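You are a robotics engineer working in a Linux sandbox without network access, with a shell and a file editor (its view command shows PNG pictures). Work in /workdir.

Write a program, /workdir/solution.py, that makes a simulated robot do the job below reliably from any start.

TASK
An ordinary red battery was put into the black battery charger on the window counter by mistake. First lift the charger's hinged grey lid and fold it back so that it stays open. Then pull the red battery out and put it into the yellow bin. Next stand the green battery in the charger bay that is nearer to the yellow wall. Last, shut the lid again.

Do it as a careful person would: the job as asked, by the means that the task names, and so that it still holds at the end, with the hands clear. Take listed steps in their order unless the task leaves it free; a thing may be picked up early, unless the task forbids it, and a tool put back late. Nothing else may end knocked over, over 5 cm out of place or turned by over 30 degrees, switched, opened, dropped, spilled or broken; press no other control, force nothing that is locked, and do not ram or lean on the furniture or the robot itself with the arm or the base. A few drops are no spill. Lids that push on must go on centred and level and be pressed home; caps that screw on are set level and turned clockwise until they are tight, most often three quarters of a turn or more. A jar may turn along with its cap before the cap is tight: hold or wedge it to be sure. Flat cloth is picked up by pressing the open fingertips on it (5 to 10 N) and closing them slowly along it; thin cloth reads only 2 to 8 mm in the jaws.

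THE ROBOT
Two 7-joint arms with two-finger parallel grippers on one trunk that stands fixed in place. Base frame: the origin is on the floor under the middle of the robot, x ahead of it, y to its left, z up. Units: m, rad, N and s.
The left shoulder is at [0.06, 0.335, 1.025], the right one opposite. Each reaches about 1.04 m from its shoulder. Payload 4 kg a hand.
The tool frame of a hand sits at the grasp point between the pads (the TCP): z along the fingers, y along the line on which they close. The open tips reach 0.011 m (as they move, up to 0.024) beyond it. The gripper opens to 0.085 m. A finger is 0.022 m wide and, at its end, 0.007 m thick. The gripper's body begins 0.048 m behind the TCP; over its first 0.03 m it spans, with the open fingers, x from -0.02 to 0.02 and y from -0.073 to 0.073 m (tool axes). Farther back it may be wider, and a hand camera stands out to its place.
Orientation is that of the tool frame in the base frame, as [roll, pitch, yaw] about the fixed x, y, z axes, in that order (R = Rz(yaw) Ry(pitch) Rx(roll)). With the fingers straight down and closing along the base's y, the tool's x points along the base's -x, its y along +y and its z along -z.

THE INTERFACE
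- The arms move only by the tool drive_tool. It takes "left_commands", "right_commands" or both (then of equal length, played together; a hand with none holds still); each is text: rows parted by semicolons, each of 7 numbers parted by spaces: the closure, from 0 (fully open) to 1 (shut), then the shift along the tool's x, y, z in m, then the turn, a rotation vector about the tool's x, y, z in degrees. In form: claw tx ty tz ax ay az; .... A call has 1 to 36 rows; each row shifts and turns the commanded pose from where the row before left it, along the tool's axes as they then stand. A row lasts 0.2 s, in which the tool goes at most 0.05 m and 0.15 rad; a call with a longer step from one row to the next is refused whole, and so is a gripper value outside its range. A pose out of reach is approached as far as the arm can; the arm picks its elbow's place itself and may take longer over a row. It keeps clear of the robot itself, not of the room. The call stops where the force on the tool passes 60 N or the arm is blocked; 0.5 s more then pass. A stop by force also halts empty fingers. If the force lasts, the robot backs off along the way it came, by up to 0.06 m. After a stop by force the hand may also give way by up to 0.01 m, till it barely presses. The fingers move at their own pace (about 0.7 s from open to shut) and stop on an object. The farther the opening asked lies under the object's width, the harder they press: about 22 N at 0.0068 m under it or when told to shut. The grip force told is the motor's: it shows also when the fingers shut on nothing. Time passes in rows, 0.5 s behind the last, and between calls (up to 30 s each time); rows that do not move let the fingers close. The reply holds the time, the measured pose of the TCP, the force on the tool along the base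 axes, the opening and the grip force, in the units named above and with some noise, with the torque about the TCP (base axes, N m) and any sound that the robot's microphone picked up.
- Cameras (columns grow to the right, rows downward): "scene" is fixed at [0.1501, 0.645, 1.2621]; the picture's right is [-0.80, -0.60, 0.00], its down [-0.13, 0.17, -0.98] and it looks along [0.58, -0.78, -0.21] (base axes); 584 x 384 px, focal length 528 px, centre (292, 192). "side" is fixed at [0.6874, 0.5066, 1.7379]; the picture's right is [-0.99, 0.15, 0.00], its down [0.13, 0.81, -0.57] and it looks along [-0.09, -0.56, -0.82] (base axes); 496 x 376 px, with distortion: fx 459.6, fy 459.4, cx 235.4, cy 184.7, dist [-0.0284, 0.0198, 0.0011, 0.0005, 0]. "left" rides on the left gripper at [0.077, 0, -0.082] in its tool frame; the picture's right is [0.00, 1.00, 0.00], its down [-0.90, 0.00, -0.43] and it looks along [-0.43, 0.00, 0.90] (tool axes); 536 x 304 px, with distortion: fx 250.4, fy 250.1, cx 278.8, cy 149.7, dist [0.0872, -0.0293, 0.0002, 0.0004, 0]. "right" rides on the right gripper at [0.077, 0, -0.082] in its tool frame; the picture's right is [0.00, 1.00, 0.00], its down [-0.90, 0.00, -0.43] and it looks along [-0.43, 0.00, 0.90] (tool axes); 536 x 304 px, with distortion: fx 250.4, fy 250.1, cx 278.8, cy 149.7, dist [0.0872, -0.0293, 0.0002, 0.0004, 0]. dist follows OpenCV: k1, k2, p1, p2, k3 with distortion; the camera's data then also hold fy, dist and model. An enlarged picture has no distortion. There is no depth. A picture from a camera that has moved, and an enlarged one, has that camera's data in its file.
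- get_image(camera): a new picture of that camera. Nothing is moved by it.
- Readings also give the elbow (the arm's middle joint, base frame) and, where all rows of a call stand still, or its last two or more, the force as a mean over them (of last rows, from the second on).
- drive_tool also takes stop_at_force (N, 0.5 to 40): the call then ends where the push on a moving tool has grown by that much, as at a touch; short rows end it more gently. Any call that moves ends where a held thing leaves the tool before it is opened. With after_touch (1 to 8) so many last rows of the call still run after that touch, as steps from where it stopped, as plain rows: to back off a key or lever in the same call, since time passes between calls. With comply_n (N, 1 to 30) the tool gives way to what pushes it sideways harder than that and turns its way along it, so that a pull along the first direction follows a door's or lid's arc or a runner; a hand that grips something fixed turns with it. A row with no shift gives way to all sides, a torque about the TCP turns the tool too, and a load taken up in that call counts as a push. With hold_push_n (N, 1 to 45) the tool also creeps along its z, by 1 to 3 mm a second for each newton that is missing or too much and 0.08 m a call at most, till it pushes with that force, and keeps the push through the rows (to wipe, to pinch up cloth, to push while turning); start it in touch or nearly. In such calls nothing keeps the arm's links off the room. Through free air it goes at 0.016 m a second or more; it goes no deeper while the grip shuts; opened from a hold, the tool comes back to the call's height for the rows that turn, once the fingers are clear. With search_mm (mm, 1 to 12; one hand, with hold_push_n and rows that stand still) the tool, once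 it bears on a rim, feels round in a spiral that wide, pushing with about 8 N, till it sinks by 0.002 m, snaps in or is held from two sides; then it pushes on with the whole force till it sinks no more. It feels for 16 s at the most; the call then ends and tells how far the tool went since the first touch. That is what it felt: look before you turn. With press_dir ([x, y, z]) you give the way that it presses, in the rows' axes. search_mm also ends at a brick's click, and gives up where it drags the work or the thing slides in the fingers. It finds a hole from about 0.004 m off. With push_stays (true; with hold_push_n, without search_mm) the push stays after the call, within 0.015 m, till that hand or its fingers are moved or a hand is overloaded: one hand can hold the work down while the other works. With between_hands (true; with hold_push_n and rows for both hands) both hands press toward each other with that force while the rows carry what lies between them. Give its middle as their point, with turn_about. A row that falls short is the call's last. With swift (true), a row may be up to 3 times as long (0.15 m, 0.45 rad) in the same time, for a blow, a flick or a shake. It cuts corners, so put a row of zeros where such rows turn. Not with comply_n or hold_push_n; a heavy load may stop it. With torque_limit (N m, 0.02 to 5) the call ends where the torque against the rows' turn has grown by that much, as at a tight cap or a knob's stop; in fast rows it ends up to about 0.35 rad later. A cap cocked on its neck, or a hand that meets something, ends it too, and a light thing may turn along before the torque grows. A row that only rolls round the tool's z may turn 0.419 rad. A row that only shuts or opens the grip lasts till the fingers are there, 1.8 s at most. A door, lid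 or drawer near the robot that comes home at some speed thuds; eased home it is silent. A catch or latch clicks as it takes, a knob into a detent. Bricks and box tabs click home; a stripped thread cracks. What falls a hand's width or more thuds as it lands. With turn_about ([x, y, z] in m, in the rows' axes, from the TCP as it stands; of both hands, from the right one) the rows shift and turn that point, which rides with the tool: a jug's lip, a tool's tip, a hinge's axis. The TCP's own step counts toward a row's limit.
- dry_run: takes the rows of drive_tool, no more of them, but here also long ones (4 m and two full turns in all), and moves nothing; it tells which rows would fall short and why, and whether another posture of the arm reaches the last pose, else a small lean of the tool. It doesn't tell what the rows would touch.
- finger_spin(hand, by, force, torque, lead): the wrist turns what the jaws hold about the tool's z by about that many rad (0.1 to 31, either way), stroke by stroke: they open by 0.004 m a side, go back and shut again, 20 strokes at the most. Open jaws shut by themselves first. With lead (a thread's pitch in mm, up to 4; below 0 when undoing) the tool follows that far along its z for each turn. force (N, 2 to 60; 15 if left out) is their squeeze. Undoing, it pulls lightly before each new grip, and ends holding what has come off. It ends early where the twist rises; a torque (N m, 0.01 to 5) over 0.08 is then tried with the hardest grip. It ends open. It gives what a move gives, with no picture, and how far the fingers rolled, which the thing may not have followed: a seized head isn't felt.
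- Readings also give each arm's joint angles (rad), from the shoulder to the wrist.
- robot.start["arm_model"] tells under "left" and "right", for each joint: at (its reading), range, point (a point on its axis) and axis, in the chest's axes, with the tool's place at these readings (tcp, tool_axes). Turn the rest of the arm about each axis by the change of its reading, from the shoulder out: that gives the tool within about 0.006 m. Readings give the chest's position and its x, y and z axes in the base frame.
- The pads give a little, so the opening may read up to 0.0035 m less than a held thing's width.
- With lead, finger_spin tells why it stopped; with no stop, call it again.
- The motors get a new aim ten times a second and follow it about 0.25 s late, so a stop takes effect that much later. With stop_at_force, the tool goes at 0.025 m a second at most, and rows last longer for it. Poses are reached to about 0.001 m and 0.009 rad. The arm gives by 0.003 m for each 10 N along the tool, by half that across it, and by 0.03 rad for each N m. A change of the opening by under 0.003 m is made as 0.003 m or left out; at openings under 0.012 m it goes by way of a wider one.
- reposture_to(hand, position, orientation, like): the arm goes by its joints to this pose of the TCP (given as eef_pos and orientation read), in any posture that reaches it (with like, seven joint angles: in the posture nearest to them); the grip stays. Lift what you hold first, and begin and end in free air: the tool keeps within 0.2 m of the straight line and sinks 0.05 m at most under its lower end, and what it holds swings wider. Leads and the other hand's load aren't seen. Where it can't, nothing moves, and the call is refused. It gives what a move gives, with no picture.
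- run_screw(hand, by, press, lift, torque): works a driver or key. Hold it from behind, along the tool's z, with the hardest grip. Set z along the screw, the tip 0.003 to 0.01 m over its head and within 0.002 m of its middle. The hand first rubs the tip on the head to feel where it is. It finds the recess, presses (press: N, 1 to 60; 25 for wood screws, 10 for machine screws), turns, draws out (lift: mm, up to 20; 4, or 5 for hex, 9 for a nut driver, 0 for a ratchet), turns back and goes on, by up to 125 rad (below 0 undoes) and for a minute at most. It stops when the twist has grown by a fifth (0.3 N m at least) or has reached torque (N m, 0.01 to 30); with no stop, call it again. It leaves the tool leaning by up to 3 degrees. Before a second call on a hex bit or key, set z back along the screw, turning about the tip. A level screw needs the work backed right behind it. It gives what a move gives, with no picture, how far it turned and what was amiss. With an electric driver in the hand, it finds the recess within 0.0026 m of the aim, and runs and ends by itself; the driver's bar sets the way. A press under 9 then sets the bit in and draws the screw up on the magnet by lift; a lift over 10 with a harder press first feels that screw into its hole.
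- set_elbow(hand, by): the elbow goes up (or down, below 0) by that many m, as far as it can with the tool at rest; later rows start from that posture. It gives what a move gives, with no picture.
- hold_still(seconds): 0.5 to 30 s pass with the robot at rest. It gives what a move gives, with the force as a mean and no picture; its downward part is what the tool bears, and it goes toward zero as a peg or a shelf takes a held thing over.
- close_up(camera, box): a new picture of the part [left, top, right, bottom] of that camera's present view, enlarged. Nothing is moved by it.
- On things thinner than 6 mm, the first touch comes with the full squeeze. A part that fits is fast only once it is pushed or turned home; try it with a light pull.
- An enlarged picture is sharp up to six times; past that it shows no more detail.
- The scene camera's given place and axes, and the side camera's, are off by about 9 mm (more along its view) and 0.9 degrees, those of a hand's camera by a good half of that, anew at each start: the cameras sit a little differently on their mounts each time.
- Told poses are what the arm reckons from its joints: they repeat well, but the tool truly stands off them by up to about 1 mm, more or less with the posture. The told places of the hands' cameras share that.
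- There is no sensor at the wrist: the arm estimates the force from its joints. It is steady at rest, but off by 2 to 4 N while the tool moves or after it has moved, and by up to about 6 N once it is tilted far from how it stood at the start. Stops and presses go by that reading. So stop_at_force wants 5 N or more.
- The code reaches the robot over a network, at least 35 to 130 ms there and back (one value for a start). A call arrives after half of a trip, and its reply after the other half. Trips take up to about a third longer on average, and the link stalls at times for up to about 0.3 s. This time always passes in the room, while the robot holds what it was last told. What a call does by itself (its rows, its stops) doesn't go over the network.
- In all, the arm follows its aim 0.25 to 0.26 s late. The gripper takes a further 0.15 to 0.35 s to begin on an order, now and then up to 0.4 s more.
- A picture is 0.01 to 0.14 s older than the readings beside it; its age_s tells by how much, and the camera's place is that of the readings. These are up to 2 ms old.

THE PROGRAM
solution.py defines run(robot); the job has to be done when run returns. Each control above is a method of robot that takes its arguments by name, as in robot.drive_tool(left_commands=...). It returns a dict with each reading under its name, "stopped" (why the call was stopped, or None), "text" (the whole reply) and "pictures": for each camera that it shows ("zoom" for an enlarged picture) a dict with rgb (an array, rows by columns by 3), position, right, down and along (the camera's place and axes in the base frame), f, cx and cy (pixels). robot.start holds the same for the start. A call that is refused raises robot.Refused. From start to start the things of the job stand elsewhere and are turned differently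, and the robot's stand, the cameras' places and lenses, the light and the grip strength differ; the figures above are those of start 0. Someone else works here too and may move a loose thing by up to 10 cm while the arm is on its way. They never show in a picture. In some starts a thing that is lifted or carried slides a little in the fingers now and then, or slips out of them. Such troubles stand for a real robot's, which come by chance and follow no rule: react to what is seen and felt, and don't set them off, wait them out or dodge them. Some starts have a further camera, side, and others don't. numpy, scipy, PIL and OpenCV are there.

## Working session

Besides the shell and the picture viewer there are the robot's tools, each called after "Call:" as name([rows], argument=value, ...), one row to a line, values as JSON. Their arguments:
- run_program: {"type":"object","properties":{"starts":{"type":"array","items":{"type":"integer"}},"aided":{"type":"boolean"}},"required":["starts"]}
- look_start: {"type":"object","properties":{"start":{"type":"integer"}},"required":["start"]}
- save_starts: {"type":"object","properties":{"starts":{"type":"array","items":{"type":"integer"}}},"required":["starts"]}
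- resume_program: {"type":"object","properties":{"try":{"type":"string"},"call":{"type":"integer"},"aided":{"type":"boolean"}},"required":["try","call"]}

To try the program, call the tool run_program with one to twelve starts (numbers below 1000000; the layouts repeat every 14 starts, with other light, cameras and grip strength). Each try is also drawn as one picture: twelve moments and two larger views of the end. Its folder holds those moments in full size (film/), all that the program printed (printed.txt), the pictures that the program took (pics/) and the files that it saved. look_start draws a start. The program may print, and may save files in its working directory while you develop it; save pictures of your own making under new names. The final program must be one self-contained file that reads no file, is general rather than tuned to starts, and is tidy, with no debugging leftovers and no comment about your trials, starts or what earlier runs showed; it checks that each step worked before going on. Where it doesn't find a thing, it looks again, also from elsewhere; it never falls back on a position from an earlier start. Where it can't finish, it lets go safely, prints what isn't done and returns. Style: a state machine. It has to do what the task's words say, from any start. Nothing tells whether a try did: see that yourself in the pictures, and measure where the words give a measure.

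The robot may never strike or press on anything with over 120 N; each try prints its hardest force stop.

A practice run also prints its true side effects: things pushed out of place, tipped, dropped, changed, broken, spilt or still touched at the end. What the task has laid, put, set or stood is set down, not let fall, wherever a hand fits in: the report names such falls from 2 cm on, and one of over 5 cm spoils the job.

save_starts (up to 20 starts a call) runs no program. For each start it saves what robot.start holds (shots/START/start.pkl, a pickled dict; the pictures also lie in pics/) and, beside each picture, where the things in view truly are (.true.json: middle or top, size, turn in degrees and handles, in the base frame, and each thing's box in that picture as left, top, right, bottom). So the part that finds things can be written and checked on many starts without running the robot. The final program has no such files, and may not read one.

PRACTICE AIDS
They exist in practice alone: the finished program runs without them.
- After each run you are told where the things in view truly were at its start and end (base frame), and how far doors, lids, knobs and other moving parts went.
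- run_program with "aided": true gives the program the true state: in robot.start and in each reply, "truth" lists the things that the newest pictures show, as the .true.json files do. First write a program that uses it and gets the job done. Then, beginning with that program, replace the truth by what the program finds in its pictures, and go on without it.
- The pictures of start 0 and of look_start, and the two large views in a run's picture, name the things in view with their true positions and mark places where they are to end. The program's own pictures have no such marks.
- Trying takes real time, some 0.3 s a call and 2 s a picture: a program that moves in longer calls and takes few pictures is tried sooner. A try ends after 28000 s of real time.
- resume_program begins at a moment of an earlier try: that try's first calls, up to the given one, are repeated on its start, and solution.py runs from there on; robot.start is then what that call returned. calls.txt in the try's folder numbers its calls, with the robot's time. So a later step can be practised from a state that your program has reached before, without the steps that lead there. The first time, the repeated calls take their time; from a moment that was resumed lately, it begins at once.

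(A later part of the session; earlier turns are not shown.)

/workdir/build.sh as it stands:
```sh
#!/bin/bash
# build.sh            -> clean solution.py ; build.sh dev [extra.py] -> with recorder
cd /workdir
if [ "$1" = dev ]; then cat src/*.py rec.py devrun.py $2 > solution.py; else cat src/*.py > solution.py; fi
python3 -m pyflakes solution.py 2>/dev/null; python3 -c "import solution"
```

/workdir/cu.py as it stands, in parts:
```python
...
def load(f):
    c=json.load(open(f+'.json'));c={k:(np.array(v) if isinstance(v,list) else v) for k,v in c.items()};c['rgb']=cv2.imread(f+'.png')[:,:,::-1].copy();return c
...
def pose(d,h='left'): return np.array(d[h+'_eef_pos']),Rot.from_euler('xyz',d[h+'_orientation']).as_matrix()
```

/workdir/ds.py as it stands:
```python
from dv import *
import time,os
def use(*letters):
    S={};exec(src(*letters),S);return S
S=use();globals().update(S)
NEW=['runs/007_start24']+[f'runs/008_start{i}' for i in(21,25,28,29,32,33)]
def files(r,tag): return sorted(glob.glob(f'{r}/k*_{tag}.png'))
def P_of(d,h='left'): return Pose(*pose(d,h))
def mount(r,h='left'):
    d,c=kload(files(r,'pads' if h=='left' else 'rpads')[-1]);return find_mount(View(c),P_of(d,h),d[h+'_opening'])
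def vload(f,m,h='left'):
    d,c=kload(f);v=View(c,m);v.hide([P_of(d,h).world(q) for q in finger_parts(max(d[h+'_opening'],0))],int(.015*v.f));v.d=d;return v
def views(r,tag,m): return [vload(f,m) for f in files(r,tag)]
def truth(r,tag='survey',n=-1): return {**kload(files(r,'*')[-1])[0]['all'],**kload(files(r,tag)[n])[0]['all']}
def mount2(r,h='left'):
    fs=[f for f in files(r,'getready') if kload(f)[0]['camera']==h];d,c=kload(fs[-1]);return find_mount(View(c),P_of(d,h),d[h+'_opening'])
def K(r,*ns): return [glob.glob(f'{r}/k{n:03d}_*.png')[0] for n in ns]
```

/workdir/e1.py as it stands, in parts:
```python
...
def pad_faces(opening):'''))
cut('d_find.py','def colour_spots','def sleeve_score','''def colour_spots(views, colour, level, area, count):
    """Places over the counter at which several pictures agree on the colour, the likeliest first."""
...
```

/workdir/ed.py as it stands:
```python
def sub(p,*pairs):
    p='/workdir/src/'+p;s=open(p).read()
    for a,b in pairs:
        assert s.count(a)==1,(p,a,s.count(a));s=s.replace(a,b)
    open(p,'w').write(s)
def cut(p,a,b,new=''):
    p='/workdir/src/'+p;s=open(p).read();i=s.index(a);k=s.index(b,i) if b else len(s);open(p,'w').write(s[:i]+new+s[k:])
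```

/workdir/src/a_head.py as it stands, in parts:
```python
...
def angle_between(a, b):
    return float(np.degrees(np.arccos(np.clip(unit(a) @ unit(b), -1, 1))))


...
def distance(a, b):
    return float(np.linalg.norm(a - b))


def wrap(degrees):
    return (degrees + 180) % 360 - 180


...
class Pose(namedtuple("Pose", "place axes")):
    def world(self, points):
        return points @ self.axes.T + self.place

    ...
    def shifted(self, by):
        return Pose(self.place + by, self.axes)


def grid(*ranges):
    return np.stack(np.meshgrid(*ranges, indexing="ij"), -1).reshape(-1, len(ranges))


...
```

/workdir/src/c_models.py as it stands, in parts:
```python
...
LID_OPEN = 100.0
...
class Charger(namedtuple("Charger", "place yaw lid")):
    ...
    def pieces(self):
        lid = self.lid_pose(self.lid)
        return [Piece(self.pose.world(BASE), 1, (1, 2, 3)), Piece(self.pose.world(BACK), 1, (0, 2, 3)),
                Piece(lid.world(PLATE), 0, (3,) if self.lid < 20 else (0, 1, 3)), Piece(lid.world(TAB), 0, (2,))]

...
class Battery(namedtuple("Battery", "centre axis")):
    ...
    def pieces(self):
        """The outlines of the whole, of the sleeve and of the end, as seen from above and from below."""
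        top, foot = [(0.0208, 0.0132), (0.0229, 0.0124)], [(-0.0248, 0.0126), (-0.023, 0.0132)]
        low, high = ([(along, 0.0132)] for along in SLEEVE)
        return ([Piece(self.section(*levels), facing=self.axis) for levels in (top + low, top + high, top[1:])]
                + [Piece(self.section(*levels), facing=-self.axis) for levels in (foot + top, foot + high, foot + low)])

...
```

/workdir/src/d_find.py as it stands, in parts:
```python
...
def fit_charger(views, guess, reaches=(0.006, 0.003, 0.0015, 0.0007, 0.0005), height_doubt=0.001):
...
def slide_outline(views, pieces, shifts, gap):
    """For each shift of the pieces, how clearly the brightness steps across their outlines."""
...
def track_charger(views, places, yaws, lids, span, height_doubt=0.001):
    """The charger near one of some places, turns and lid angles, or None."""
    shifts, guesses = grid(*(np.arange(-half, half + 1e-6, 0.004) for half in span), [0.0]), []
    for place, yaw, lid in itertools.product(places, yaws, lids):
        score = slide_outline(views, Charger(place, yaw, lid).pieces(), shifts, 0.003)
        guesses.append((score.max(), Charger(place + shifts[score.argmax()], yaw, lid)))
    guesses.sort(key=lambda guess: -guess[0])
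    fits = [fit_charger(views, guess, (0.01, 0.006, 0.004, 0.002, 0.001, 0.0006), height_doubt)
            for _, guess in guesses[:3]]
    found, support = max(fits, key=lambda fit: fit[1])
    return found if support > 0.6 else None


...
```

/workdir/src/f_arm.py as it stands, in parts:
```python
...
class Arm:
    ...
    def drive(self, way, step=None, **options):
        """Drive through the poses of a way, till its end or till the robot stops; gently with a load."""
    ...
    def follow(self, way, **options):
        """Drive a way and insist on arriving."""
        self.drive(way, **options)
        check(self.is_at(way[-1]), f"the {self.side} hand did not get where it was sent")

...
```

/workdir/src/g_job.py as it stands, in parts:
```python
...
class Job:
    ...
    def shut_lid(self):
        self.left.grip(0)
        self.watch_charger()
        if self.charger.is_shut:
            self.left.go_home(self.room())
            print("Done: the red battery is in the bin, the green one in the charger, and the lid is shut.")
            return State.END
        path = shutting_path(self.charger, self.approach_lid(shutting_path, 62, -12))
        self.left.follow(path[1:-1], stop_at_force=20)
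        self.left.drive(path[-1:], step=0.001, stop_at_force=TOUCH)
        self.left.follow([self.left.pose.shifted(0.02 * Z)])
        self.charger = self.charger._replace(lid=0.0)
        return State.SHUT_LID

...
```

```bash
cd /workdir && sed -n 170,182p runs/017_start49/log.txt | cut -c1-200; cat t27.py | head -30; cat t26.py | head -40; ls runs/017_start49/*takegreen.png | head
```

```text
      err [0.3 0.1 0.4] [ 0.2 -0.1 -0. ]
      sup cha0.88 cha0.66 cha0.64
   spots {'red': [[0.834, 0.198, 0.931], [0.468, 0.078, 0.895], [0.468, 0.3, 0.895], [0.468, 0.258, 0.895]], 'green': [[0.792, 0.288, 0.895]]} decoys 11 wall 1 level 0.88
== take_red
   dry 'every row is in reach'
153.8 takered l [0.6805 0.1692 1.0788] t55 h-0 F[-0.5, 0.8, 1.2] o0.0851 g0.1 q[-0.2  0.4 -0.8  1.8  1.6  0.6 -1.6] e[0.23 0.36 1.41]   
      err [-0.4 -1.1 -0.4] [-0.2  0.1 -0.1]
      sup cha0.82 cha0.79 cha0.62
   charger [-8.  -0.  -0.2] 0.4 lid 105.8 98.4
      sup bat0.64
   battery red (array([0.8292, 0.1976, 0.9398]), array([0., 0., 1.])) (array([-8.8, -1.4, -0.2]), 0)
156.7 takered l [0.6805 0.1691 1.0787] t55 h-0 F[-0.4, 1.0, 1.2] o0.0381 g0.0 q[-0.2  0.4 -0.8  1.8  1.6  0.6 -1.6] e[0.23 0.36 1.41]   
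      err [-0.3 -0.9 -0.4] [0.1 0.  0.1]
from ds import *
from t15 import Fake,th,G
def job(r,nsurvey=-1):
    fs=files(r,'survey');fs=[fs[i:i+12] for i in range(0,len(fs),12)][nsurvey];m=mount2(r)
    j=Job(Fake);j.views=[vload(f,m) for f in fs];n=len(files(r,'survey'))//12
    c,b,_=pickle.load(open(f'{r}/map{(nsurvey%n)+1}.pkl','rb'));j.charger=Charger(*c);j.bin=Bin(*b);j.wall_side=1;j.back_wall=find_back_wall(j.views,j.charger)
    j.map_clutter(j.charger,j.bin);j.left.reading=dict(Fake.start);j.charger=j.charger._replace(lid=100.);return j
def plot(room,pts,centre,half=.2,sc=6):
    h=room.heights[...,0];im=cv2.applyColorMap(np.uint8(np.clip((h-.88)/.2,0,1)*255),cv2.COLORMAP_TURBO);im[h==0]=255
    im=cv2.resize(im,None,fx=sc,fy=sc,interpolation=cv2.INTER_NEAREST)
    for P,col in pts:
        for x,y in (P[:,:2]-room.CORNER)/room.CELL*sc: cv2.circle(im,(int(y),int(x)),1,col,-1)
    a,b=((centre[:2]-half-room.CORNER)/room.CELL*sc).astype(int),((centre[:2]+half-room.CORNER)/room.CELL*sc).astype(int)
    return im[a[0]:b[0],a[1]:b[1]][::-1,::-1]
def report(j,b,ims=None):
    room=j.room_round(b);t=time.time()
    g=j.left.grasps(room,b,HIGH_HOLDS);o=j.left.grasps(room,b,OTHER_HOLDS);a=sorted(g+o,key=lambda x:x.cost)
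    print(' wall',round(j.back_wall-j.charger.place[0],3),len(g),len(o),[(round(float(x.cost),1),th(x.pose.axes),opening_for(x.hold)) for x in g[:1]+o[:2]],round(time.time()-t,1),end='')
    if ims is not None: ims.append(plot(room,[(b.points(),(0,160,0))]+[(x.pose.world(hand_points(opening_for(x.hold))),(255,0,255)) for x in a[:1]],b.centre,.14))
    if a:
        j.left.reading=dict(Fake.start,left_opening=opening_for(a[0].hold));w=list(j.left.ways(room,a[0].pose.shifted(HOVER)));print(' ways',len(w),end='')
    print()
if __name__=='__main__':
    ims=[]
    report(job('runs/012_start39'),Battery(np.array([.994,.271,.893]),Y),ims)
    report(job('runs/012_start35'),Battery(np.array([.7577,.1601,.893]),np.array([.43,-.9,0])),ims)
    report(job('runs/012_start35',2),Battery(np.array([0.8414, 0.3303, 0.905]),Z),ims)
    tile(ims,3)
from ds import *
G='rechargeable battery'
for r,ns,spot in(('runs/010_start21',(27,28),[0.792,0.294,0.895]),('runs/010_start21',(27,),[0.792,0.294,0.895]),('runs/010_start24',(27,28,29),[0.732,0.222,0.895])):
    m=mount2(r);vs=[vload(f,m) for f in K(r,*ns)];t=time.time();b=find_battery(vs,'green',np.array(spot),.88);print(b and ((b.centre-vs[0].d['all'][G]['centre'])*1000,b.axis),round(time.time()-t,1))
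for r in NEW:
   m=mount(r)
   for tag,ins,n,c in(('survey','standing',G,'green'),('lostred','lyingred','battery','red'),('lostgreen','lyinggreen',G,'green')):
    if not files(r,ins): continue
    T=truth(r,ins);tc=np.array(T[n]['centre']);t=time.time();sp=colour_spots(views(r,tag,m),c,.88,WORK_AREA,8);t=time.time()-t
    k=int(np.argmin([distance(s,tc) for s in sp]));vs=views(r,ins,m)[1::2]
    out=[]
    for sub in (vs,vs[:1],vs[1:2]):
        b=find_battery(sub,c,sp[k],.88);out.append(b and (((b.centre-tc)*1000).round(1),b.axis.round(2)))
    print(r[-2:],tag,len(sp),k,((sp[k]-tc)*1000).round(),round(t,1),T[n]['tilt'],*out)
runs/017_start49/k086_takegreen.png
runs/017_start49/k087_takegreen.png
runs/017_start49/k088_takegreen.png
runs/017_start49/k089_takegreen.png
runs/017_start49/k090_takegreen.png
runs/017_start49/k091_takegreen.png
runs/017_start49/k110_takegreen.png
runs/017_start49/k111_takegreen.png
runs/017_start49/k112_takegreen.png
runs/017_start49/k113_takegreen.png
```

```bash
cd /workdir && cat ds.py | head -50; ls runs/017_start49/*takered.png | head -20; ls runs/*/log.txt | wc -l; for r in runs/01[0-8]*; do echo -n "$r $(ls $r/*.pkl 2>/dev/null | wc -l); "; done
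```

```text
from dv import *
import time,os
def use(*letters):
    S={};exec(src(*letters),S);return S
S=use();globals().update(S)
NEW=['runs/007_start24']+[f'runs/008_start{i}' for i in(21,25,28,29,32,33)]
def files(r,tag): return sorted(glob.glob(f'{r}/k*_{tag}.png'))
def P_of(d,h='left'): return Pose(*pose(d,h))
def mount(r,h='left'):
    d,c=kload(files(r,'pads' if h=='left' else 'rpads')[-1]);return find_mount(View(c),P_of(d,h),d[h+'_opening'])
def vload(f,m,h='left'):
    d,c=kload(f);v=View(c,m);v.hide([P_of(d,h).world(q) for q in finger_parts(max(d[h+'_opening'],0))],int(.015*v.f));v.d=d;return v
def views(r,tag,m): return [vload(f,m) for f in files(r,tag)]
def truth(r,tag='survey',n=-1): return {**kload(files(r,'*')[-1])[0]['all'],**kload(files(r,tag)[n])[0]['all']}
def mount2(r,h='left'):
    fs=[f for f in files(r,'getready') if kload(f)[0]['camera']==h];d,c=kload(fs[-1]);return find_mount(View(c),P_of(d,h),d[h+'_opening'])
def K(r,*ns): return [glob.glob(f'{r}/k{n:03d}_*.png')[0] for n in ns]
runs/017_start49/k018_takered.png
runs/017_start49/k019_takered.png
runs/017_start49/k020_takered.png
runs/017_start49/k021_takered.png
runs/017_start49/k040_takered.png
runs/017_start49/k041_takered.png
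runs/017_start49/k042_takered.png
runs/017_start49/k061_takered.png
runs/017_start49/k062_takered.png
runs/017_start49/k063_takered.png
runs/017_start49/k064_takered.png
runs/017_start49/k083_takered.png
runs/017_start49/k084_takered.png
runs/017_start49/k085_takered.png
48
runs/010_start0 200; runs/010_start21 102; runs/010_start24 132; runs/010_start25 199; runs/011_start4 0; runs/012_start25 60; runs/012_start34 39; runs/012_start35 167; runs/012_start36 39; runs/012_start37 58; runs/012_start38 59; runs/012_start39 165; runs/012_start40 86; runs/013_start4 34; runs/014_start4 64; runs/015_start42 672; runs/015_start43 503; runs/015_start46 837; runs/015_start52 452; runs/016_start35 39; runs/016_start39 40; runs/016_start56 295; runs/016_start66 194; runs/017_start49 568; runs/017_start70 417; runs/017_start80 743; runs/018_start35 0; 
```

```bash
cd /workdir && cat > t60.py <<'EOF'
from ds import *
import pickle,sys
cases=[]
for r in sorted(glob.glob('runs/01[2-7]_*')):
    if not files(r,'getready'): continue
    try: m=mount2(r)
    except Exception as e: continue
    if m is None: continue
    prev=None
    for f in sorted(glob.glob(r+'/k*.png')):
        tag=f.split('_')[-1][:-4]
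        if tag not in('openlid','takered','takegreen','standgreen','shutlid'): continue
        d=pickle.load(open(f[:-4]+'.pkl','rb'))
        if d['camera']!='left' or 'battery charger' not in d['all']: continue
        P=P_of(d);c=np.array(d['all']['battery charger']['centre'])-[0,0,.044]
        o=np.array(d['pic']['position']);dist=np.linalg.norm(o-(c+.075*Z));pc=d['pic']
        if not(.28<dist<.32 and 300<pc['f']<520): continue
        ang=angle_between(np.array(pc['along']),c+.075*Z-o)
        if ang>12: continue
        cases.append((f,m,c,d['all']['battery charger'],d['all']['battery charger lid']['now'],pc['f']))
print(len(cases));print(cases[0][3]);print(np.unique(np.round([c[5] for c in cases],-1),return_counts=True))
pickle.dump(cases,open('wc.pkl','wb'))
EOF
python3 t60.py | head -20
```

```text
15
{'name': 'battery charger', 'centre': [0.848, 0.07, 0.924], 'size': [0.14, 0.12, 0.088], 'yaw': -90.0, 'tilt': 0, 'foot_top_z': [0.88, 0.968]}
(array([300., 310.]), array([12,  3]))
```

```bash
cd /workdir && python3 - <<'EOF'
from ds import *
import pickle
r='runs/017_start49'
for n in (18,19,20,21,40,41,42):
    f=K(r,n)[0];d=pickle.load(open(f[:-4]+'.pkl','rb'));pc=d['pic'];c=np.array(d['all']['battery charger']['centre'])+[0,0,.031]
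    o=np.array(pc['position']);print(n,round(pc['f']),round(distance(o,c),3),round(angle_between(np.array(pc['along']),c-o),1),cv2.imread(f).shape)
EOF
```

```text
18 292 0.3 9.6 (306, 536, 3)
19 1506 0.3 9.6 (306, 536, 3)
20 510 0.175 12.4 (306, 536, 3)
21 354 0.127 12.9 (306, 536, 3)
40 289 0.299 9.7 (306, 536, 3)
41 1506 0.299 9.7 (306, 536, 3)
42 512 0.176 10.0 (306, 536, 3)
```

```bash
cd /workdir && sed -i 's/300<pc/255<pc/' t60.py && python3 t60.py | head && cat > t61.py <<'EOF'
from ds import *
import pickle,sys,time
cases=pickle.load(open('wc.pkl','rb'))
rng=np.random.default_rng(0);out=[]
t=time.time()
for f,m,c,T,lid,_ in cases:
    v=vload(f,m);yaw=wrap(T['yaw']*2+180)/2
    place=c+[*rng.uniform(-.004,.004,2),0]
    g=track_charger([v],[place],[yaw+rng.uniform(-1,1)],np.linspace(0,LID_OPEN,9),(0.012,0.012))
    e=None if g is None else ((g.place-c)*1000).round(1)
    out.append(e if e is not None else [99]*3)
    if g is None or np.abs(e).max()>2.5: print(f,e,g and round(g.lid,1),lid)
out=np.array(out);print(len(out),np.percentile(np.abs(out),[50,90,99],axis=0),(time.time()-t)/len(out))
EOF
timeout 550 python3 t61.py | head -30
```

```text
305
{'name': 'battery charger', 'centre': [0.848, 0.12, 0.924], 'size': [0.14, 0.12, 0.088], 'yaw': -90.0, 'tilt': 0, 'foot_top_z': [0.88, 0.968]}
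(array([270., 280., 290., 300., 310.]), array([ 23,  58, 155,  66,   3]))
runs/015_start42/k364_takegreen.png [ 2.6 -0.3  0.6] 95.3 98.8
runs/015_start42/k461_takegreen.png [2.6 0.1 0.5] 95.2 98.8
runs/015_start42/k640_standgreen.png [3.4 0.2 0.6] 94.4 98.8
runs/015_start42/k646_shutlid.png [ 2.8 -0.2  0.6] 95.4 98.8
runs/015_start43/k477_standgreen.png [2.8 1.4 0.6] 94.9 98.5
runs/015_start46/k761_takered.png [-10.6   0.6  -0.1] 110.2 100.0
runs/017_start49/k496_takegreen.png [-11.9  -0.2  -0.2] 108.4 98.4
runs/017_start70/k015_openlid.png [-3.4  0.1 -1.6] 0.6 -0.0
runs/017_start70/k265_takegreen.png [-2.7  1.6 -0.9] 101.4 99.2
runs/017_start70/k399_standgreen.png [-2.7  1.  -0.9] 101.4 99.2
runs/017_start70/k402_shutlid.png [-2.7  0.7 -1.8] 0.6 -0.0
runs/017_start80/k189_takered.png [-7.4 -0.7 -0.2] 106.9 99.3
305 [[0.9   0.5   0.2  ]
 [2.2   1.2   0.7  ]
 [3.4   1.896 1.496]] 0.08888614451298948
```

```bash
cd /workdir && cat > t62.py <<'EOF'
from ds import *
import pickle,sys,time
cases=pickle.load(open('wc.pkl','rb'))
def track2(views, places, yaws, lids, span, height_doubt=0.001):
    shifts, guesses = grid(*(np.arange(-half, half + 1e-6, 0.004) for half in span), [0.0]), []
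    for place, yaw, lid in itertools.product(places, yaws, lids):
        score = slide_outline(views, Charger(place, yaw, lid).pieces(), shifts, 0.003)
        guesses.append((score.max(), Charger(place + shifts[score.argmax()], yaw, lid)))
    guesses.sort(key=lambda guess: -guess[0])
    reaches=(0.01, 0.006, 0.004, 0.002, 0.001, 0.0006)
    fits = [fit_charger(views, guess, reaches[skip:], height_doubt) for _, guess in guesses[:3] for skip in (0,2)]
    found, support = max(fits, key=lambda fit: fit[1])
    return (found if support > 0.6 else None),[round(f[1],2) for f in fits]
rng=np.random.default_rng(int(sys.argv[1]));out=[]
t=time.time()
for f,m,c,T,lid,_ in cases*2:
    v=vload(f,m);yaw=wrap(T['yaw']*2+180)/2
    place=c+[*rng.uniform(-.005,.005,2),0]
    g,s=track2([v],[place],[yaw+rng.uniform(-1,1)],np.linspace(0,LID_OPEN,9),(0.012,0.012))
    e=None if g is None else ((g.place-c)*1000).round(1)
    out.append(e if e is not None else [99]*3)
    if g is None or np.abs(e).max()>3.5: print(f,e,g and round(g.lid,1),lid,s)
out=np.array(out);print(len(out),np.percentile(np.abs(out),[50,90,99],axis=0),(time.time()-t)/len(out))
EOF
(timeout 550 python3 t62.py 0 | head -30) & (timeout 550 python3 t62.py 1 | head -30); wait
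```

```text
runs/015_start43/k445_takegreen.png [-10.1   1.7  -0.4] 108.7 98.5 [0.72, 0.69, 0.72, 0.58, 0.47, 0.51]
runs/017_start80/k189_takered.png [-7.4 -0.7 -0.2] 106.9 99.3 [0.75, 0.74, 0.73, 0.69, 0.49, 0.5]
610 [[0.9   0.5   0.2  ]
 [2.11  1.2   0.7  ]
 [2.891 1.9   1.5  ]] 0.10710631081315337
runs/012_start39/k150_takered.png [-4.7  0.5 -0.3] 104.4 99.4 [0.66, 0.66, 0.67, 0.66, 0.44, 0.42]
runs/015_start43/k445_takegreen.png [-10.1   1.7  -0.4] 108.6 98.5 [0.72, 0.72, 0.72, 0.61, 0.51, 0.52]
610 [[0.9 0.5 0.2]
 [2.2 1.2 0.7]
 [2.9 1.9 1.5]] 0.10779526976288342
```

```bash
cd /workdir && python3 - <<'EOF'
s=open('t62.py').read()
s=s.replace("""    fits = [fit_charger(views, guess, reaches[skip:], height_doubt) for _, guess in guesses[:3] for skip in (0,2)]
""","""    fits = [fit_charger(views, guess, reaches, height_doubt) for _, guess in guesses[:3]]
    best = max(fits, key=lambda fit: fit[1])[0]
    fits += [fit_charger(views, Charger(best.pose.world(along * X), best.yaw, min(best.lid, LID_OPEN)), reaches[2:], height_doubt)
             for along in (-0.005, 0.005, 0.01)]
""")
open('t62.py','w').write(s)
EOF
(timeout 550 python3 t62.py 0 | head -30) & (timeout 550 python3 t62.py 1 | head -30); wait
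```

```text
610 [[0.9   0.5   0.3  ]
 [2.1   1.2   1.   ]
 [2.7   1.9   1.691]] 0.10096287688270944
610 [[0.9 0.5 0.3]
 [2.1 1.2 1.1]
 [2.7 1.9 1.7]] 0.10490579761442591
```

```bash
cd /workdir && python3 - <<'EOF'
from ed import *
sub('d_find.py',('''    """The charger near one of some places, turns and lid angles, or None."""
''','''    """The charger near one of some places, turns and lid angles, or None.

    A nearer charger with its lid farther back looks much the same, so the best fit is tried again from either side.
    """
'''),
('''    fits = [fit_charger(views, guess, (0.01, 0.006, 0.004, 0.002, 0.001, 0.0006), height_doubt)
            for _, guess in guesses[:3]]
    found, support''','''    reaches = (0.01, 0.006, 0.004, 0.002, 0.001, 0.0006)
    fits = [fit_charger(views, guess, reaches, height_doubt) for _, guess in guesses[:3]]
    best, _ = max(fits, key=lambda fit: fit[1])
    fits += [fit_charger(views, Charger(best.pose.world(along * X), best.yaw, min(best.lid, LID_OPEN)), reaches[2:], height_doubt)
             for along in (-0.005, 0.005, 0.01)]
    found, support'''))
EOF
./build.sh dev && echo ok; cp -r src src_bak_019
```

```text
ok
```

Call:
run_program(starts=[84,91,94,95,100,103], aided=true)

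```text
start 84: the program ran to its end; ended at 259 s after 202 calls; force stops 0; side effects: none; picture: runs/019_start84/film.png
truly, at the start (base frame, m): battery charger lid middle [0.903, 0.12, 0.973], turned to -0.0 degrees (shut 0.0, open 100.0); battery middle [0.888, 0.15, 0.94], turned 0.0 degrees; parts bin middle [0.627, -0.043, 0.925], turned -163.0 degrees; rechargeable battery middle [0.829, 0.221, 0.905], turned -85.0 degrees; battery charger first bay top [0.888, 0.15, 0.915], turned -90.0 degrees; light bulb middle [0.668, 0.26, 0.945], turned -90.0 degrees
truly, at the end (base frame, m): battery charger lid middle [0.903, 0.12, 0.973], turned to -0.0 degrees (shut 0.0, open 100.0); battery middle [0.636, -0.043, 0.897], turned 89.0 degrees; parts bin middle [0.627, -0.043, 0.925], turned -163.0 degrees; rechargeable battery middle [0.887, 0.15, 0.94], turned -34.0 degrees; battery charger first bay top [0.888, 0.15, 0.915], turned -90.0 degrees; light bulb middle [0.668, 0.35, 0.945], turned -90.0 degrees; light bulb middle [0.668, 0.26, 0.945], turned -90.0 degrees; light bulb middle [0.668, 0.44, 0.945], turned -90.0 degrees; hard disk middle [0.648, -0.4, 0.965], turned -90.0 degrees; bulb rack middle [0.668, 0.35, 0.897], turned -90.0 degrees; disk stand middle [0.648, -0.4, 0.911], turned -90.0 degrees
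truly, parts that move: battery charger lid turns from 0 (shut) to 100 (open) degrees: -0 at the start, -0 to 98.8 on the way, -0 at the end; camera head turns from -90 (shut) to 90 (open) degrees: -0 at the start, -0 to -0 on the way, -0 at the end; bulb tester test switch turns from -28 (shut) to 28 (open) degrees: -28 at the start, -28 to -28 on the way, -28 at the end; window counter first drawer slides from 0 (shut) to 335 (open) mm: 0 at the start, 0 to 0 on the way, 0 at the end; window counter second drawer slides from 0 (shut) to 335 (open) mm: 0 at the start, 0 to 0 on the way, 0 at the end; camera recorder left key slides from 0 (shut) to 3 (open) mm: -0 at the start, -0 to -0 on the way, -0 at the end; camera recorder right key slides from 0 (shut) to 3 (open) mm: -0 at the start, -0 to -0 on the way, -0 at the end
SHUT_LID: the left hand did not get where it was sent
Done: the red battery is in the bin, the green one in the charger, and the lid is shut.

start 91: the program ran to its end; ended at 199 s after 142 calls; force stops 0; side effects: none; picture: runs/019_start91/film.png
truly, at the start (base frame, m): battery charger lid middle [0.853, 0.17, 0.973], turned to -0.0 degrees (shut 0.0, open 100.0); battery middle [0.838, 0.2, 0.94], turned 0.0 degrees; parts bin middle [0.591, -0.081, 0.925], turned 178.0 degrees; rechargeable battery middle [0.796, 0.295, 0.905], turned -69.0 degrees; battery charger first bay top [0.838, 0.2, 0.915], turned -90.0 degrees; light bulb middle [0.618, 0.31, 0.945], turned -90.0 degrees; light bulb middle [0.618, 0.4, 0.945], turned -90.0 degrees; bulb rack middle [0.618, 0.4, 0.897], turned -90.0 degrees; light bulb middle [0.618, 0.49, 0.945], turned -90.0 degrees; hard disk middle [0.598, -0.35, 0.965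], turned -90.0 degrees
truly, at the end (base frame, m): battery charger lid middle [0.853, 0.17, 0.973], turned to -0.0 degrees (shut 0.0, open 100.0); battery middle [0.609, -0.084, 0.897], turned 84.0 degrees; parts bin middle [0.591, -0.081, 0.925], turned 178.0 degrees; rechargeable battery middle [0.836, 0.199, 0.94], turned -88.0 degrees; battery charger first bay top [0.838, 0.2, 0.915], turned -90.0 degrees; light bulb middle [0.618, 0.31, 0.945], turned -90.0 degrees; light bulb middle [0.618, 0.4, 0.945], turned -90.0 degrees; light bulb middle [0.618, 0.49, 0.945], turned -90.0 degrees; hard disk middle [0.598, -0.35, 0.965], turned -90.0 degrees; bulb rack middle [0.618, 0.4, 0.897], turned -90.0 degrees; disk stand middle [0.598, -0.35, 0.911], turned -90.0 degrees
truly, parts that move: battery charger lid turns from 0 (shut) to 100 (open) degrees: -0 at the start, -0 to 98 on the way, -0 at the end; bulb tester test switch turns from -28 (shut) to 28 (open) degrees: -28 at the start, -28 to -28 on the way, -28 at the end; camera head turns from -90 (shut) to 90 (open) degrees: -0 at the start, -0 to -0 on the way, -0 at the end; camera recorder left key slides from 0 (shut) to 3 (open) mm: -0 at the start, -0 to -0 on the way, -0 at the end; camera recorder right key slides from 0 (shut) to 3 (open) mm: -0 at the start, -0 to -0 on the way, -0 at the end; window counter first drawer slides from 0 (shut) to 335 (open) mm: 0 at the start, 0 to 0 on the way, 0 at the end; window counter second drawer slides from 0 (shut) to 335 (open) mm: 0 at the start, 0 to 0 on the way, 0 at the end; camera recorder record key slides from 0 (shut) to 3 (open) mm: -0 at the start, -0 to -0 on the way, -0 at the end
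Done: the red battery is in the bin, the green one in the charger, and the lid is shut.

start 94: the program ran to its end; ended at 310 s after 230 calls; force stops 0; side effects: none; picture: runs/019_start94/film.png
truly, at the start (base frame, m): battery charger lid middle [0.903, 0.07, 0.973], turned to -0.0 degrees (shut 0.0, open 100.0); battery middle [0.888, 0.1, 0.94], turned 0.0 degrees; parts bin middle [0.611, -0.112, 0.925], turned -172.0 degrees; rechargeable battery middle [0.736, 0.224, 0.905], turned 34.0 degrees; battery charger first bay top [0.888, 0.1, 0.915], turned -90.0 degrees
truly, at the end (base frame, m): battery charger lid middle [0.903, 0.07, 0.973], turned to -0.0 degrees (shut 0.0, open 100.0); battery middle [0.598, -0.12, 0.909], turned 36.0 degrees; parts bin middle [0.611, -0.112, 0.925], turned -172.0 degrees; rechargeable battery middle [0.888, 0.099, 0.94], turned 5.0 degrees; battery charger first bay top [0.888, 0.1, 0.915], turned -90.0 degrees; light bulb middle [0.668, 0.3, 0.945], turned -90.0 degrees; light bulb middle [0.668, 0.39, 0.945], turned -90.0 degrees; light bulb middle [0.668, 0.21, 0.945], turned -90.0 degrees; hard disk middle [0.648, -0.45, 0.965], turned -90.0 degrees; bulb rack middle [0.668, 0.3, 0.897], turned -90.0 degrees; disk stand middle [0.648, -0.45, 0.911], turned -90.0 degrees
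truly, parts that move: battery charger lid turns from 0 (shut) to 100 (open) degrees: -0 at the start, -0 to 99.2 on the way, -0 at the end; bulb tester test switch turns from -28 (shut) to 28 (open) degrees: -28 at the start, -28 to -28 on the way, -28 at the end; window counter first drawer slides from 0 (shut) to 335 (open) mm: 0 at the start, 0 to 0 on the way, 0 at the end; window counter second drawer slides from 0 (shut) to 335 (open) mm: 0 at the start, 0 to 0 on the way, 0 at the end; camera head turns from -90 (shut) to 90 (open) degrees: -0 at the start, -0 to -0 on the way, -0 at the end; camera recorder left key slides from 0 (shut) to 3 (open) mm: -0 at the start, -0 to -0 on the way, -0 at the end; camera recorder right key slides from 0 (shut) to 3 (open) mm: -0 at the start, -0 to -0 on the way, -0 at the end
Done: the red battery is in the bin, the green one in the charger, and the lid is shut.

start 95: the program ran to its end; ended at 210 s after 146 calls; force stops 0; side effects: none; picture: runs/019_start95/film.png
truly, at the start (base frame, m): battery charger lid middle [0.853, 0.12, 0.973], turned to -0.0 degrees (shut 0.0, open 100.0); battery middle [0.838, 0.15, 0.94], turned 0.0 degrees; parts bin middle [0.588, -0.179, 0.925], turned -172.0 degrees; rechargeable battery middle [0.772, 0.27, 0.905], turned 37.0 degrees; battery charger first bay top [0.838, 0.15, 0.915], turned -90.0 degrees; light bulb middle [0.618, 0.26, 0.945], turned -90.0 degrees; light bulb middle [0.618, 0.35, 0.945], turned -90.0 degrees; bulb rack middle [0.618, 0.35, 0.897], turned -90.0 degrees; hard disk middle [0.598, -0.4, 0.965], turned -90.0 degrees
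truly, at the end (base frame, m): battery charger lid middle [0.853, 0.12, 0.973], turned to -0.0 degrees (shut 0.0, open 100.0); battery middle [0.575, -0.176, 0.909], turned 9.0 degrees; parts bin middle [0.588, -0.179, 0.925], turned -172.0 degrees; rechargeable battery middle [0.837, 0.15, 0.94], turned -43.0 degrees; battery charger first bay top [0.838, 0.15, 0.915], turned -90.0 degrees; light bulb middle [0.618, 0.35, 0.945], turned -90.0 degrees; light bulb middle [0.618, 0.26, 0.945], turned -90.0 degrees; light bulb middle [0.618, 0.44, 0.945], turned -90.0 degrees; hard disk middle [0.598, -0.4, 0.965], turned -90.0 degrees; bulb rack middle [0.618, 0.35, 0.897], turned -90.0 degrees; disk stand middle [0.598, -0.4, 0.911], turned -90.0 degrees
truly, parts that move: battery charger lid turns from 0 (shut) to 100 (open) degrees: -0 at the start, -0 to 99.2 on the way, -0 at the end; bulb tester test switch turns from -28 (shut) to 28 (open) degrees: -28 at the start, -28 to -28 on the way, -28 at the end; camera head turns from -90 (shut) to 90 (open) degrees: -0 at the start, -0 to -0 on the way, -0 at the end; camera recorder left key slides from 0 (shut) to 3 (open) mm: -0 at the start, -0 to -0 on the way, -0 at the end; window counter first drawer slides from 0 (shut) to 335 (open) mm: 0 at the start, 0 to 0 on the way, 0 at the end; window counter second drawer slides from 0 (shut) to 335 (open) mm: 0 at the start, 0 to 0 on the way, 0 at the end; camera recorder right key slides from 0 (shut) to 3 (open) mm: -0 at the start, -0 to -0 on the way, -0 at the end; camera recorder record key slides from 0 (shut) to 3 (open) mm: -0 at the start, -0 to -0 on the way, -0 at the end
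Done: the red battery is in the bin, the green one in the charger, and the lid is shut.

start 100: the program ran to its end; ended at 202 s after 145 calls; force stops 0; side effects: none; picture: runs/019_start100/film.png
truly, at the start (base frame, m): battery charger lid middle [0.853, 0.17, 0.973], turned to -0.0 degrees (shut 0.0, open 100.0); battery middle [0.838, 0.2, 0.94], turned 0.0 degrees; parts bin middle [0.596, 0.037, 0.925], turned -171.0 degrees; rechargeable battery middle [0.572, 0.229, 0.905], turned -146.0 degrees; battery charger first bay top [0.838, 0.2, 0.915], turned -90.0 degrees; hard disk middle [0.598, -0.35, 0.965], turned -90.0 degrees; light bulb middle [0.618, 0.31, 0.945], turned -90.0 degrees; disk stand middle [0.598, -0.35, 0.911], turned -90.0 degrees
truly, at the end (base frame, m): battery charger lid middle [0.853, 0.17, 0.973], turned to -0.0 degrees (shut 0.0, open 100.0); parts bin middle [0.596, 0.037, 0.925], turned -171.0 degrees; rechargeable battery middle [0.837, 0.201, 0.94], turned -146.0 degrees; light bulb middle [0.618, 0.31, 0.945], turned -90.0 degrees; light bulb middle [0.618, 0.4, 0.945], turned -90.0 degrees; hard disk middle [0.598, -0.35, 0.965], turned -90.0 degrees; light bulb middle [0.618, 0.49, 0.945], turned -90.0 degrees; bulb rack middle [0.618, 0.4, 0.897], turned -90.0 degrees; disk stand middle [0.598, -0.35, 0.911], turned -90.0 degrees
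truly, parts that move: battery charger lid turns from 0 (shut) to 100 (open) degrees: -0 at the start, -0 to 98.9 on the way, -0 at the end; bulb tester test switch turns from -28 (shut) to 28 (open) degrees: -28 at the start, -28 to -28 on the way, -28 at the end; camera head turns from -90 (shut) to 90 (open) degrees: -0 at the start, -0 to -0 on the way, -0 at the end; camera recorder left key slides from 0 (shut) to 3 (open) mm: -0 at the start, -0 to -0 on the way, -0 at the end; camera recorder right key slides from 0 (shut) to 3 (open) mm: -0 at the start, -0 to -0 on the way, -0 at the end; window counter first drawer slides from 0 (shut) to 335 (open) mm: 0 at the start, 0 to 0 on the way, 0 at the end; window counter second drawer slides from 0 (shut) to 335 (open) mm: 0 at the start, 0 to 0 on the way, 0 at the end
Done: the red battery is in the bin, the green one in the charger, and the lid is shut.

start 103: the program ran to its end; ended at 303 s after 220 calls; force stops 0; side effects: none; picture: runs/019_start103/film.png
truly, at the start (base frame, m): battery charger lid middle [0.853, 0.17, 0.973], turned to -0.0 degrees (shut 0.0, open 100.0); battery middle [0.838, 0.2, 0.94], turned 0.0 degrees; parts bin middle [0.579, -0.128, 0.925], turned -20.0 degrees; rechargeable battery middle [0.585, 0.207, 0.905], turned -180.0 degrees; battery charger first bay top [0.838, 0.2, 0.915], turned -90.0 degrees; light bulb middle [0.618, 0.31, 0.945], turned -90.0 degrees; hard disk middle [0.598, -0.35, 0.965], turned -90.0 degrees; light bulb middle [0.618, 0.4, 0.945], turned -90.0 degrees; disk stand middle [0.598, -0.35, 0.911], turned -90.0 degrees
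truly, at the end (base frame, m): battery charger lid middle [0.853, 0.17, 0.973], turned to -0.0 degrees (shut 0.0, open 100.0); battery middle [0.588, -0.136, 0.897], turned 55.0 degrees; parts bin middle [0.579, -0.128, 0.925], turned -20.0 degrees; rechargeable battery middle [0.836, 0.2, 0.94], turned 77.0 degrees; battery charger first bay top [0.838, 0.2, 0.915], turned -90.0 degrees; light bulb middle [0.618, 0.31, 0.945], turned -90.0 degrees; light bulb middle [0.618, 0.4, 0.945], turned -90.0 degrees; light bulb middle [0.618, 0.49, 0.945], turned -90.0 degrees; hard disk middle [0.598, -0.35, 0.965], turned -90.0 degrees; bulb rack middle [0.618, 0.4, 0.897], turned -90.0 degrees; disk stand middle [0.598, -0.35, 0.911], turned -90.0 degrees
truly, parts that move: battery charger lid turns from 0 (shut) to 100 (open) degrees: -0 at the start, -0 to 99.1 on the way, -0 at the end; bulb tester test switch turns from -28 (shut) to 28 (open) degrees: -28 at the start, -28 to -28 on the way, -28 at the end; camera head turns from -90 (shut) to 90 (open) degrees: -0 at the start, -0 to -0 on the way, -0 at the end; camera recorder left key slides from 0 (shut) to 3 (open) mm: -0 at the start, -0 to -0 on the way, -0 at the end; camera recorder right key slides from 0 (shut) to 3 (open) mm: -0 at the start, -0 to -0 on the way, -0 at the end; window counter first drawer slides from 0 (shut) to 335 (open) mm: 0 at the start, 0 to 0 on the way, 0 at the end; window counter second drawer slides from 0 (shut) to 335 (open) mm: 0 at the start, 0 to 0 on the way, 0 at the end; camera recorder record key slides from 0 (shut) to 3 (open) mm: -0 at the start, -0 to -0 on the way, -0 at the end
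TAKE_GREEN: the battery is not where it was
Done: the red battery is in the bin, the green one in the charger, and the lid is shut.
```

```bash
cd /workdir && n=$(grep -n "== shut_lid" runs/019_start84/log.txt | head -1 | cut -d: -f1); sed -n "$n,+22p" runs/019_start84/log.txt | cut -c1-330; echo; grep -nE "^==|!!|battery|held" runs/019_start94/log.txt | cut -c1-170 | head -50
```

```text
== shut_lid
173.1 shutlid l [0.7308 0.1204 1.0778] t55 h0 F[1.2, -0.8, -1.4] o0.0 g26.4 q[-0.1  0.6 -0.9  1.6  1.6  0.9 -1.5] e[0.31 0.36 1.36]   
      err [ 1.  -0.6 -0.6] [ 0.1 -0.   0.1]
   dry 'every row is in reach'
174.2 shutlid l [0.7297 0.1209 1.0783] t55 h0 F[1.7, -0.6, -0.9] o0.0 g26.2 q[-0.1  0.6 -0.9  1.6  1.6  0.8 -1.5] e[0.3  0.36 1.37]   
      err [ 0.2 -0.6 -0.7] [-0.1 -0.1  0.2]
      sup cha0.93 cha0.92 cha0.92 cha0.93 cha0.92 cha0.88
   charger [ 0.1  1.5 -0.4] -0.4 lid 98.3 98.8
   dry 'every row is in reach'
179.1 shutlid l [0.9748 0.1184 1.113 ] t62 h-13 F[2.0, 0.4, -1.5] o0.0 g26.0 q[ 0.   1.1 -1.1  0.5  1.4  0.7 -0.5] e[0.44 0.33 1.21]   
      err [-0.4 -1.3  0.8] [ 0.   0.1 -0.2]
187.0 shutlid l [0.8507 0.1243 1.0071] t62 h-12 F[1.2, -0.5, 1.5] o0.0 g26.0 q[-0.2  1.  -0.9  1.4  2.1  0.6 -1.6] e[0.39 0.4  1.27]  {'stop_at_force': 20} 
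      err [ 0.3 -0.9  0.3] [ 0.   0.1 -0.1]
190.6 shutlid l [0.8503 0.1251 0.9975] t62 h-12 F[1.0, -0.2, 6.6] o0.0 g25.7 q[-0.2  1.  -0.9  1.4  2.1  0.6 -1.6] e[0.4  0.4  1.26]  {'stop_at_force': 6.0} ['heard: thud']
      err [ 0.3 -0.1  4.5] [-0.  -0.3 -0.1]
191.4 shutlid l [0.8499 0.1256 1.0115] t62 h-12 F[2.1, -0.8, -1.7] o0.0 g26.2 q[-0.2  0.9 -0.9  1.4  2.   0.6 -1.5] e[0.39 0.4  1.28]   
      err [-0.4  0.5 -6. ] [ 0.1  0.4 -0. ]
!! shut_lid the left hand did not get where it was sent
== recover
   dry 'every row is in reach'
192.2 recover r [ 0.3603 -0.4004  1.2201] t18 h92 F[0.7, 0.3, -0.5] o0.0399 g0.1 q[-0.2  0.1  0.4  1.3 -0.3  2.   2.2] e[ 0.1  -0.34  1.44]   
      err [ 0.3 -0.4  0.1] [ 0.  -0.2  0.1]
   dry 'every row is in reach'

1:== get_ready
13:== survey
54:== open_lid
80:== take_red
87:   battery red (array([0.8869, 0.0981, 0.9399]), array([0., 0., 1.])) (array([-1.1, -1.9, -0.1]), 0)
104:== bin_red
126:== take_green
133:   battery green None 
144:   battery green (array([0.7367, 0.2227, 0.905 ]), array([0., 0., 1.])) (array([ 0.7, -1.3,  0. ]), 0)
161:== stand_green
162:== set_aside
175:== survey
234:== take_green
241:   battery green None 
253:   battery green (array([0.6912, 0.0771, 0.905 ]), array([0., 0., 1.])) (array([ 1.2, -0.9,  0. ]), 0)
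270:== stand_green
285:   held: foot-bay [ 0.4 -0.4 33.5] [-0.2  0. ] hold [-8.3  0.1 27.8] (array([ 0.3, -0. ,  0.8]), 0)
303:   battery green (array([0.8875, 0.098 , 0.9393]), array([0., 0., 1.])) (array([-0.5, -1. , -0.7]), 0)
304:== shut_lid
321:== shut_lid
```

```bash
cd /workdir && python3 - <<'EOF'
import pickle,glob
d=pickle.load(open(sorted(glob.glob('runs/019_start100/k*.pkl'))[-1],'rb'));print(d['all']['battery'],d['all']['parts bin'])
EOF
grep -nE "^==|!!|battery|held" runs/019_start103/log.txt | cut -c1-170 | head -50
```

```text
{'name': 'battery', 'centre': [0.597, 0.022, 0.897], 'size': [0.026, 0.026, 0.05], 'yaw': 70.0, 'tilt': 90, 'foot_top_z': [0.879, 0.915]} {'name': 'parts bin', 'centre': [0.596, 0.037, 0.925], 'size': [0.14, 0.2, 0.09], 'yaw': -171.0, 'tilt': 0, 'foot_top_z': [0.88, 0.97]}
1:== get_ready
14:== survey
55:== open_lid
81:== take_red
88:   battery red (array([0.8366, 0.1992, 0.9397]), array([0., 0., 1.])) (array([-1.4, -0.8, -0.3]), 0)
105:== bin_red
124:== take_green
131:   battery green None 
142:   battery green (array([0.5836, 0.2067, 0.905 ]), array([0., 0., 1.])) (array([-1.4, -0.3,  0. ]), 0)
149:!! take the battery is not where it was
150:!! take_green the battery is not where it was
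151:== recover
159:== survey
218:== take_green
225:   battery green None 
236:   battery green (array([0.6626, 0.2597, 0.905 ]), array([0., 0., 1.])) (array([-1.4, -0.3,  0. ]), 0)
253:== stand_green
268:   held: foot-bay [ 0.8 -0.1 30.9] [-0.2  0.1] hold [-8.6 -0.6 28.6] (array([-0.1, -0.5, -0.8]), 0)
286:   battery green (array([0.835 , 0.1988, 0.9397]), array([0., 0., 1.])) (array([-1. , -1.2, -0.3]), 0)
287:== shut_lid
304:== shut_lid
```

```bash
cd /workdir && grep -h "heard" runs/019_*/log.txt runs/016_start3*/log.txt | sed -E 's/ q\[[^]]*\]//; s/ e\[[^]]*\]//' | cut -c1-220 | head -30
```

```text
194.8 shutlid l [0.8008 0.1737 0.9984] t63 h-12 F[0.0, -2.3, 1.2] o0.0 g20.4  {'stop_at_force': 6.0} ['heard: thud', "stopped in row 15 (left hand): the force on the tool changed by as much as was asked; the commanded po
294.7 shutlid l [0.7997 0.1717 0.997 ] t62 h-12 F[0.3, 1.5, 4.8] o0.0 g33.5  {'stop_at_force': 6.0} ['heard: thud']
190.6 shutlid l [0.8503 0.1251 0.9975] t62 h-12 F[1.0, -0.2, 6.6] o0.0 g25.7  {'stop_at_force': 6.0} ['heard: thud']
191.7 shutlid l [0.7987 0.1733 0.9969] t62 h-12 F[-1.3, 0.9, 2.3] o0.0 g25.7  {'stop_at_force': 6.0} ['heard: thud']
301.7 shutlid l [0.8504 0.0733 0.9963] t66 h-12 F[-1.9, 1.7, 1.5] o0.0 g29.5  {'stop_at_force': 6.0} ['heard: thud', "stopped in row 14 (left hand): the force on the tool changed by as much as was asked; the commanded po
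202.2 shutlid l [0.8002 0.1251 0.997 ] t62 h-12 F[-1.0, 1.1, 0.9] o0.0 g31.3  {'stop_at_force': 6.0} ['heard: thud', "stopped in row 15 (left hand): the force on the tool changed by as much as was asked; the commanded po
181.6 shutlid l [0.8001 0.1729 0.9982] t62 h-11 F[0.4, -0.2, 2.7] o0.0 g16.1  {'stop_at_force': 6.0} ['heard: thud', "stopped in row 14 (left hand): the force on the tool changed by as much as was asked; the commanded po
```

```bash
cd /workdir && python3 - <<'EOF'
from ed import *
sub('g_job.py',("        self.left.follow([self.left.pose.shifted(0.02 * Z)])\n","        self.left.drive([self.left.pose.shifted(0.025 * Z)])\n"))
EOF
./build.sh dev && echo ok
```

```text
ok
```

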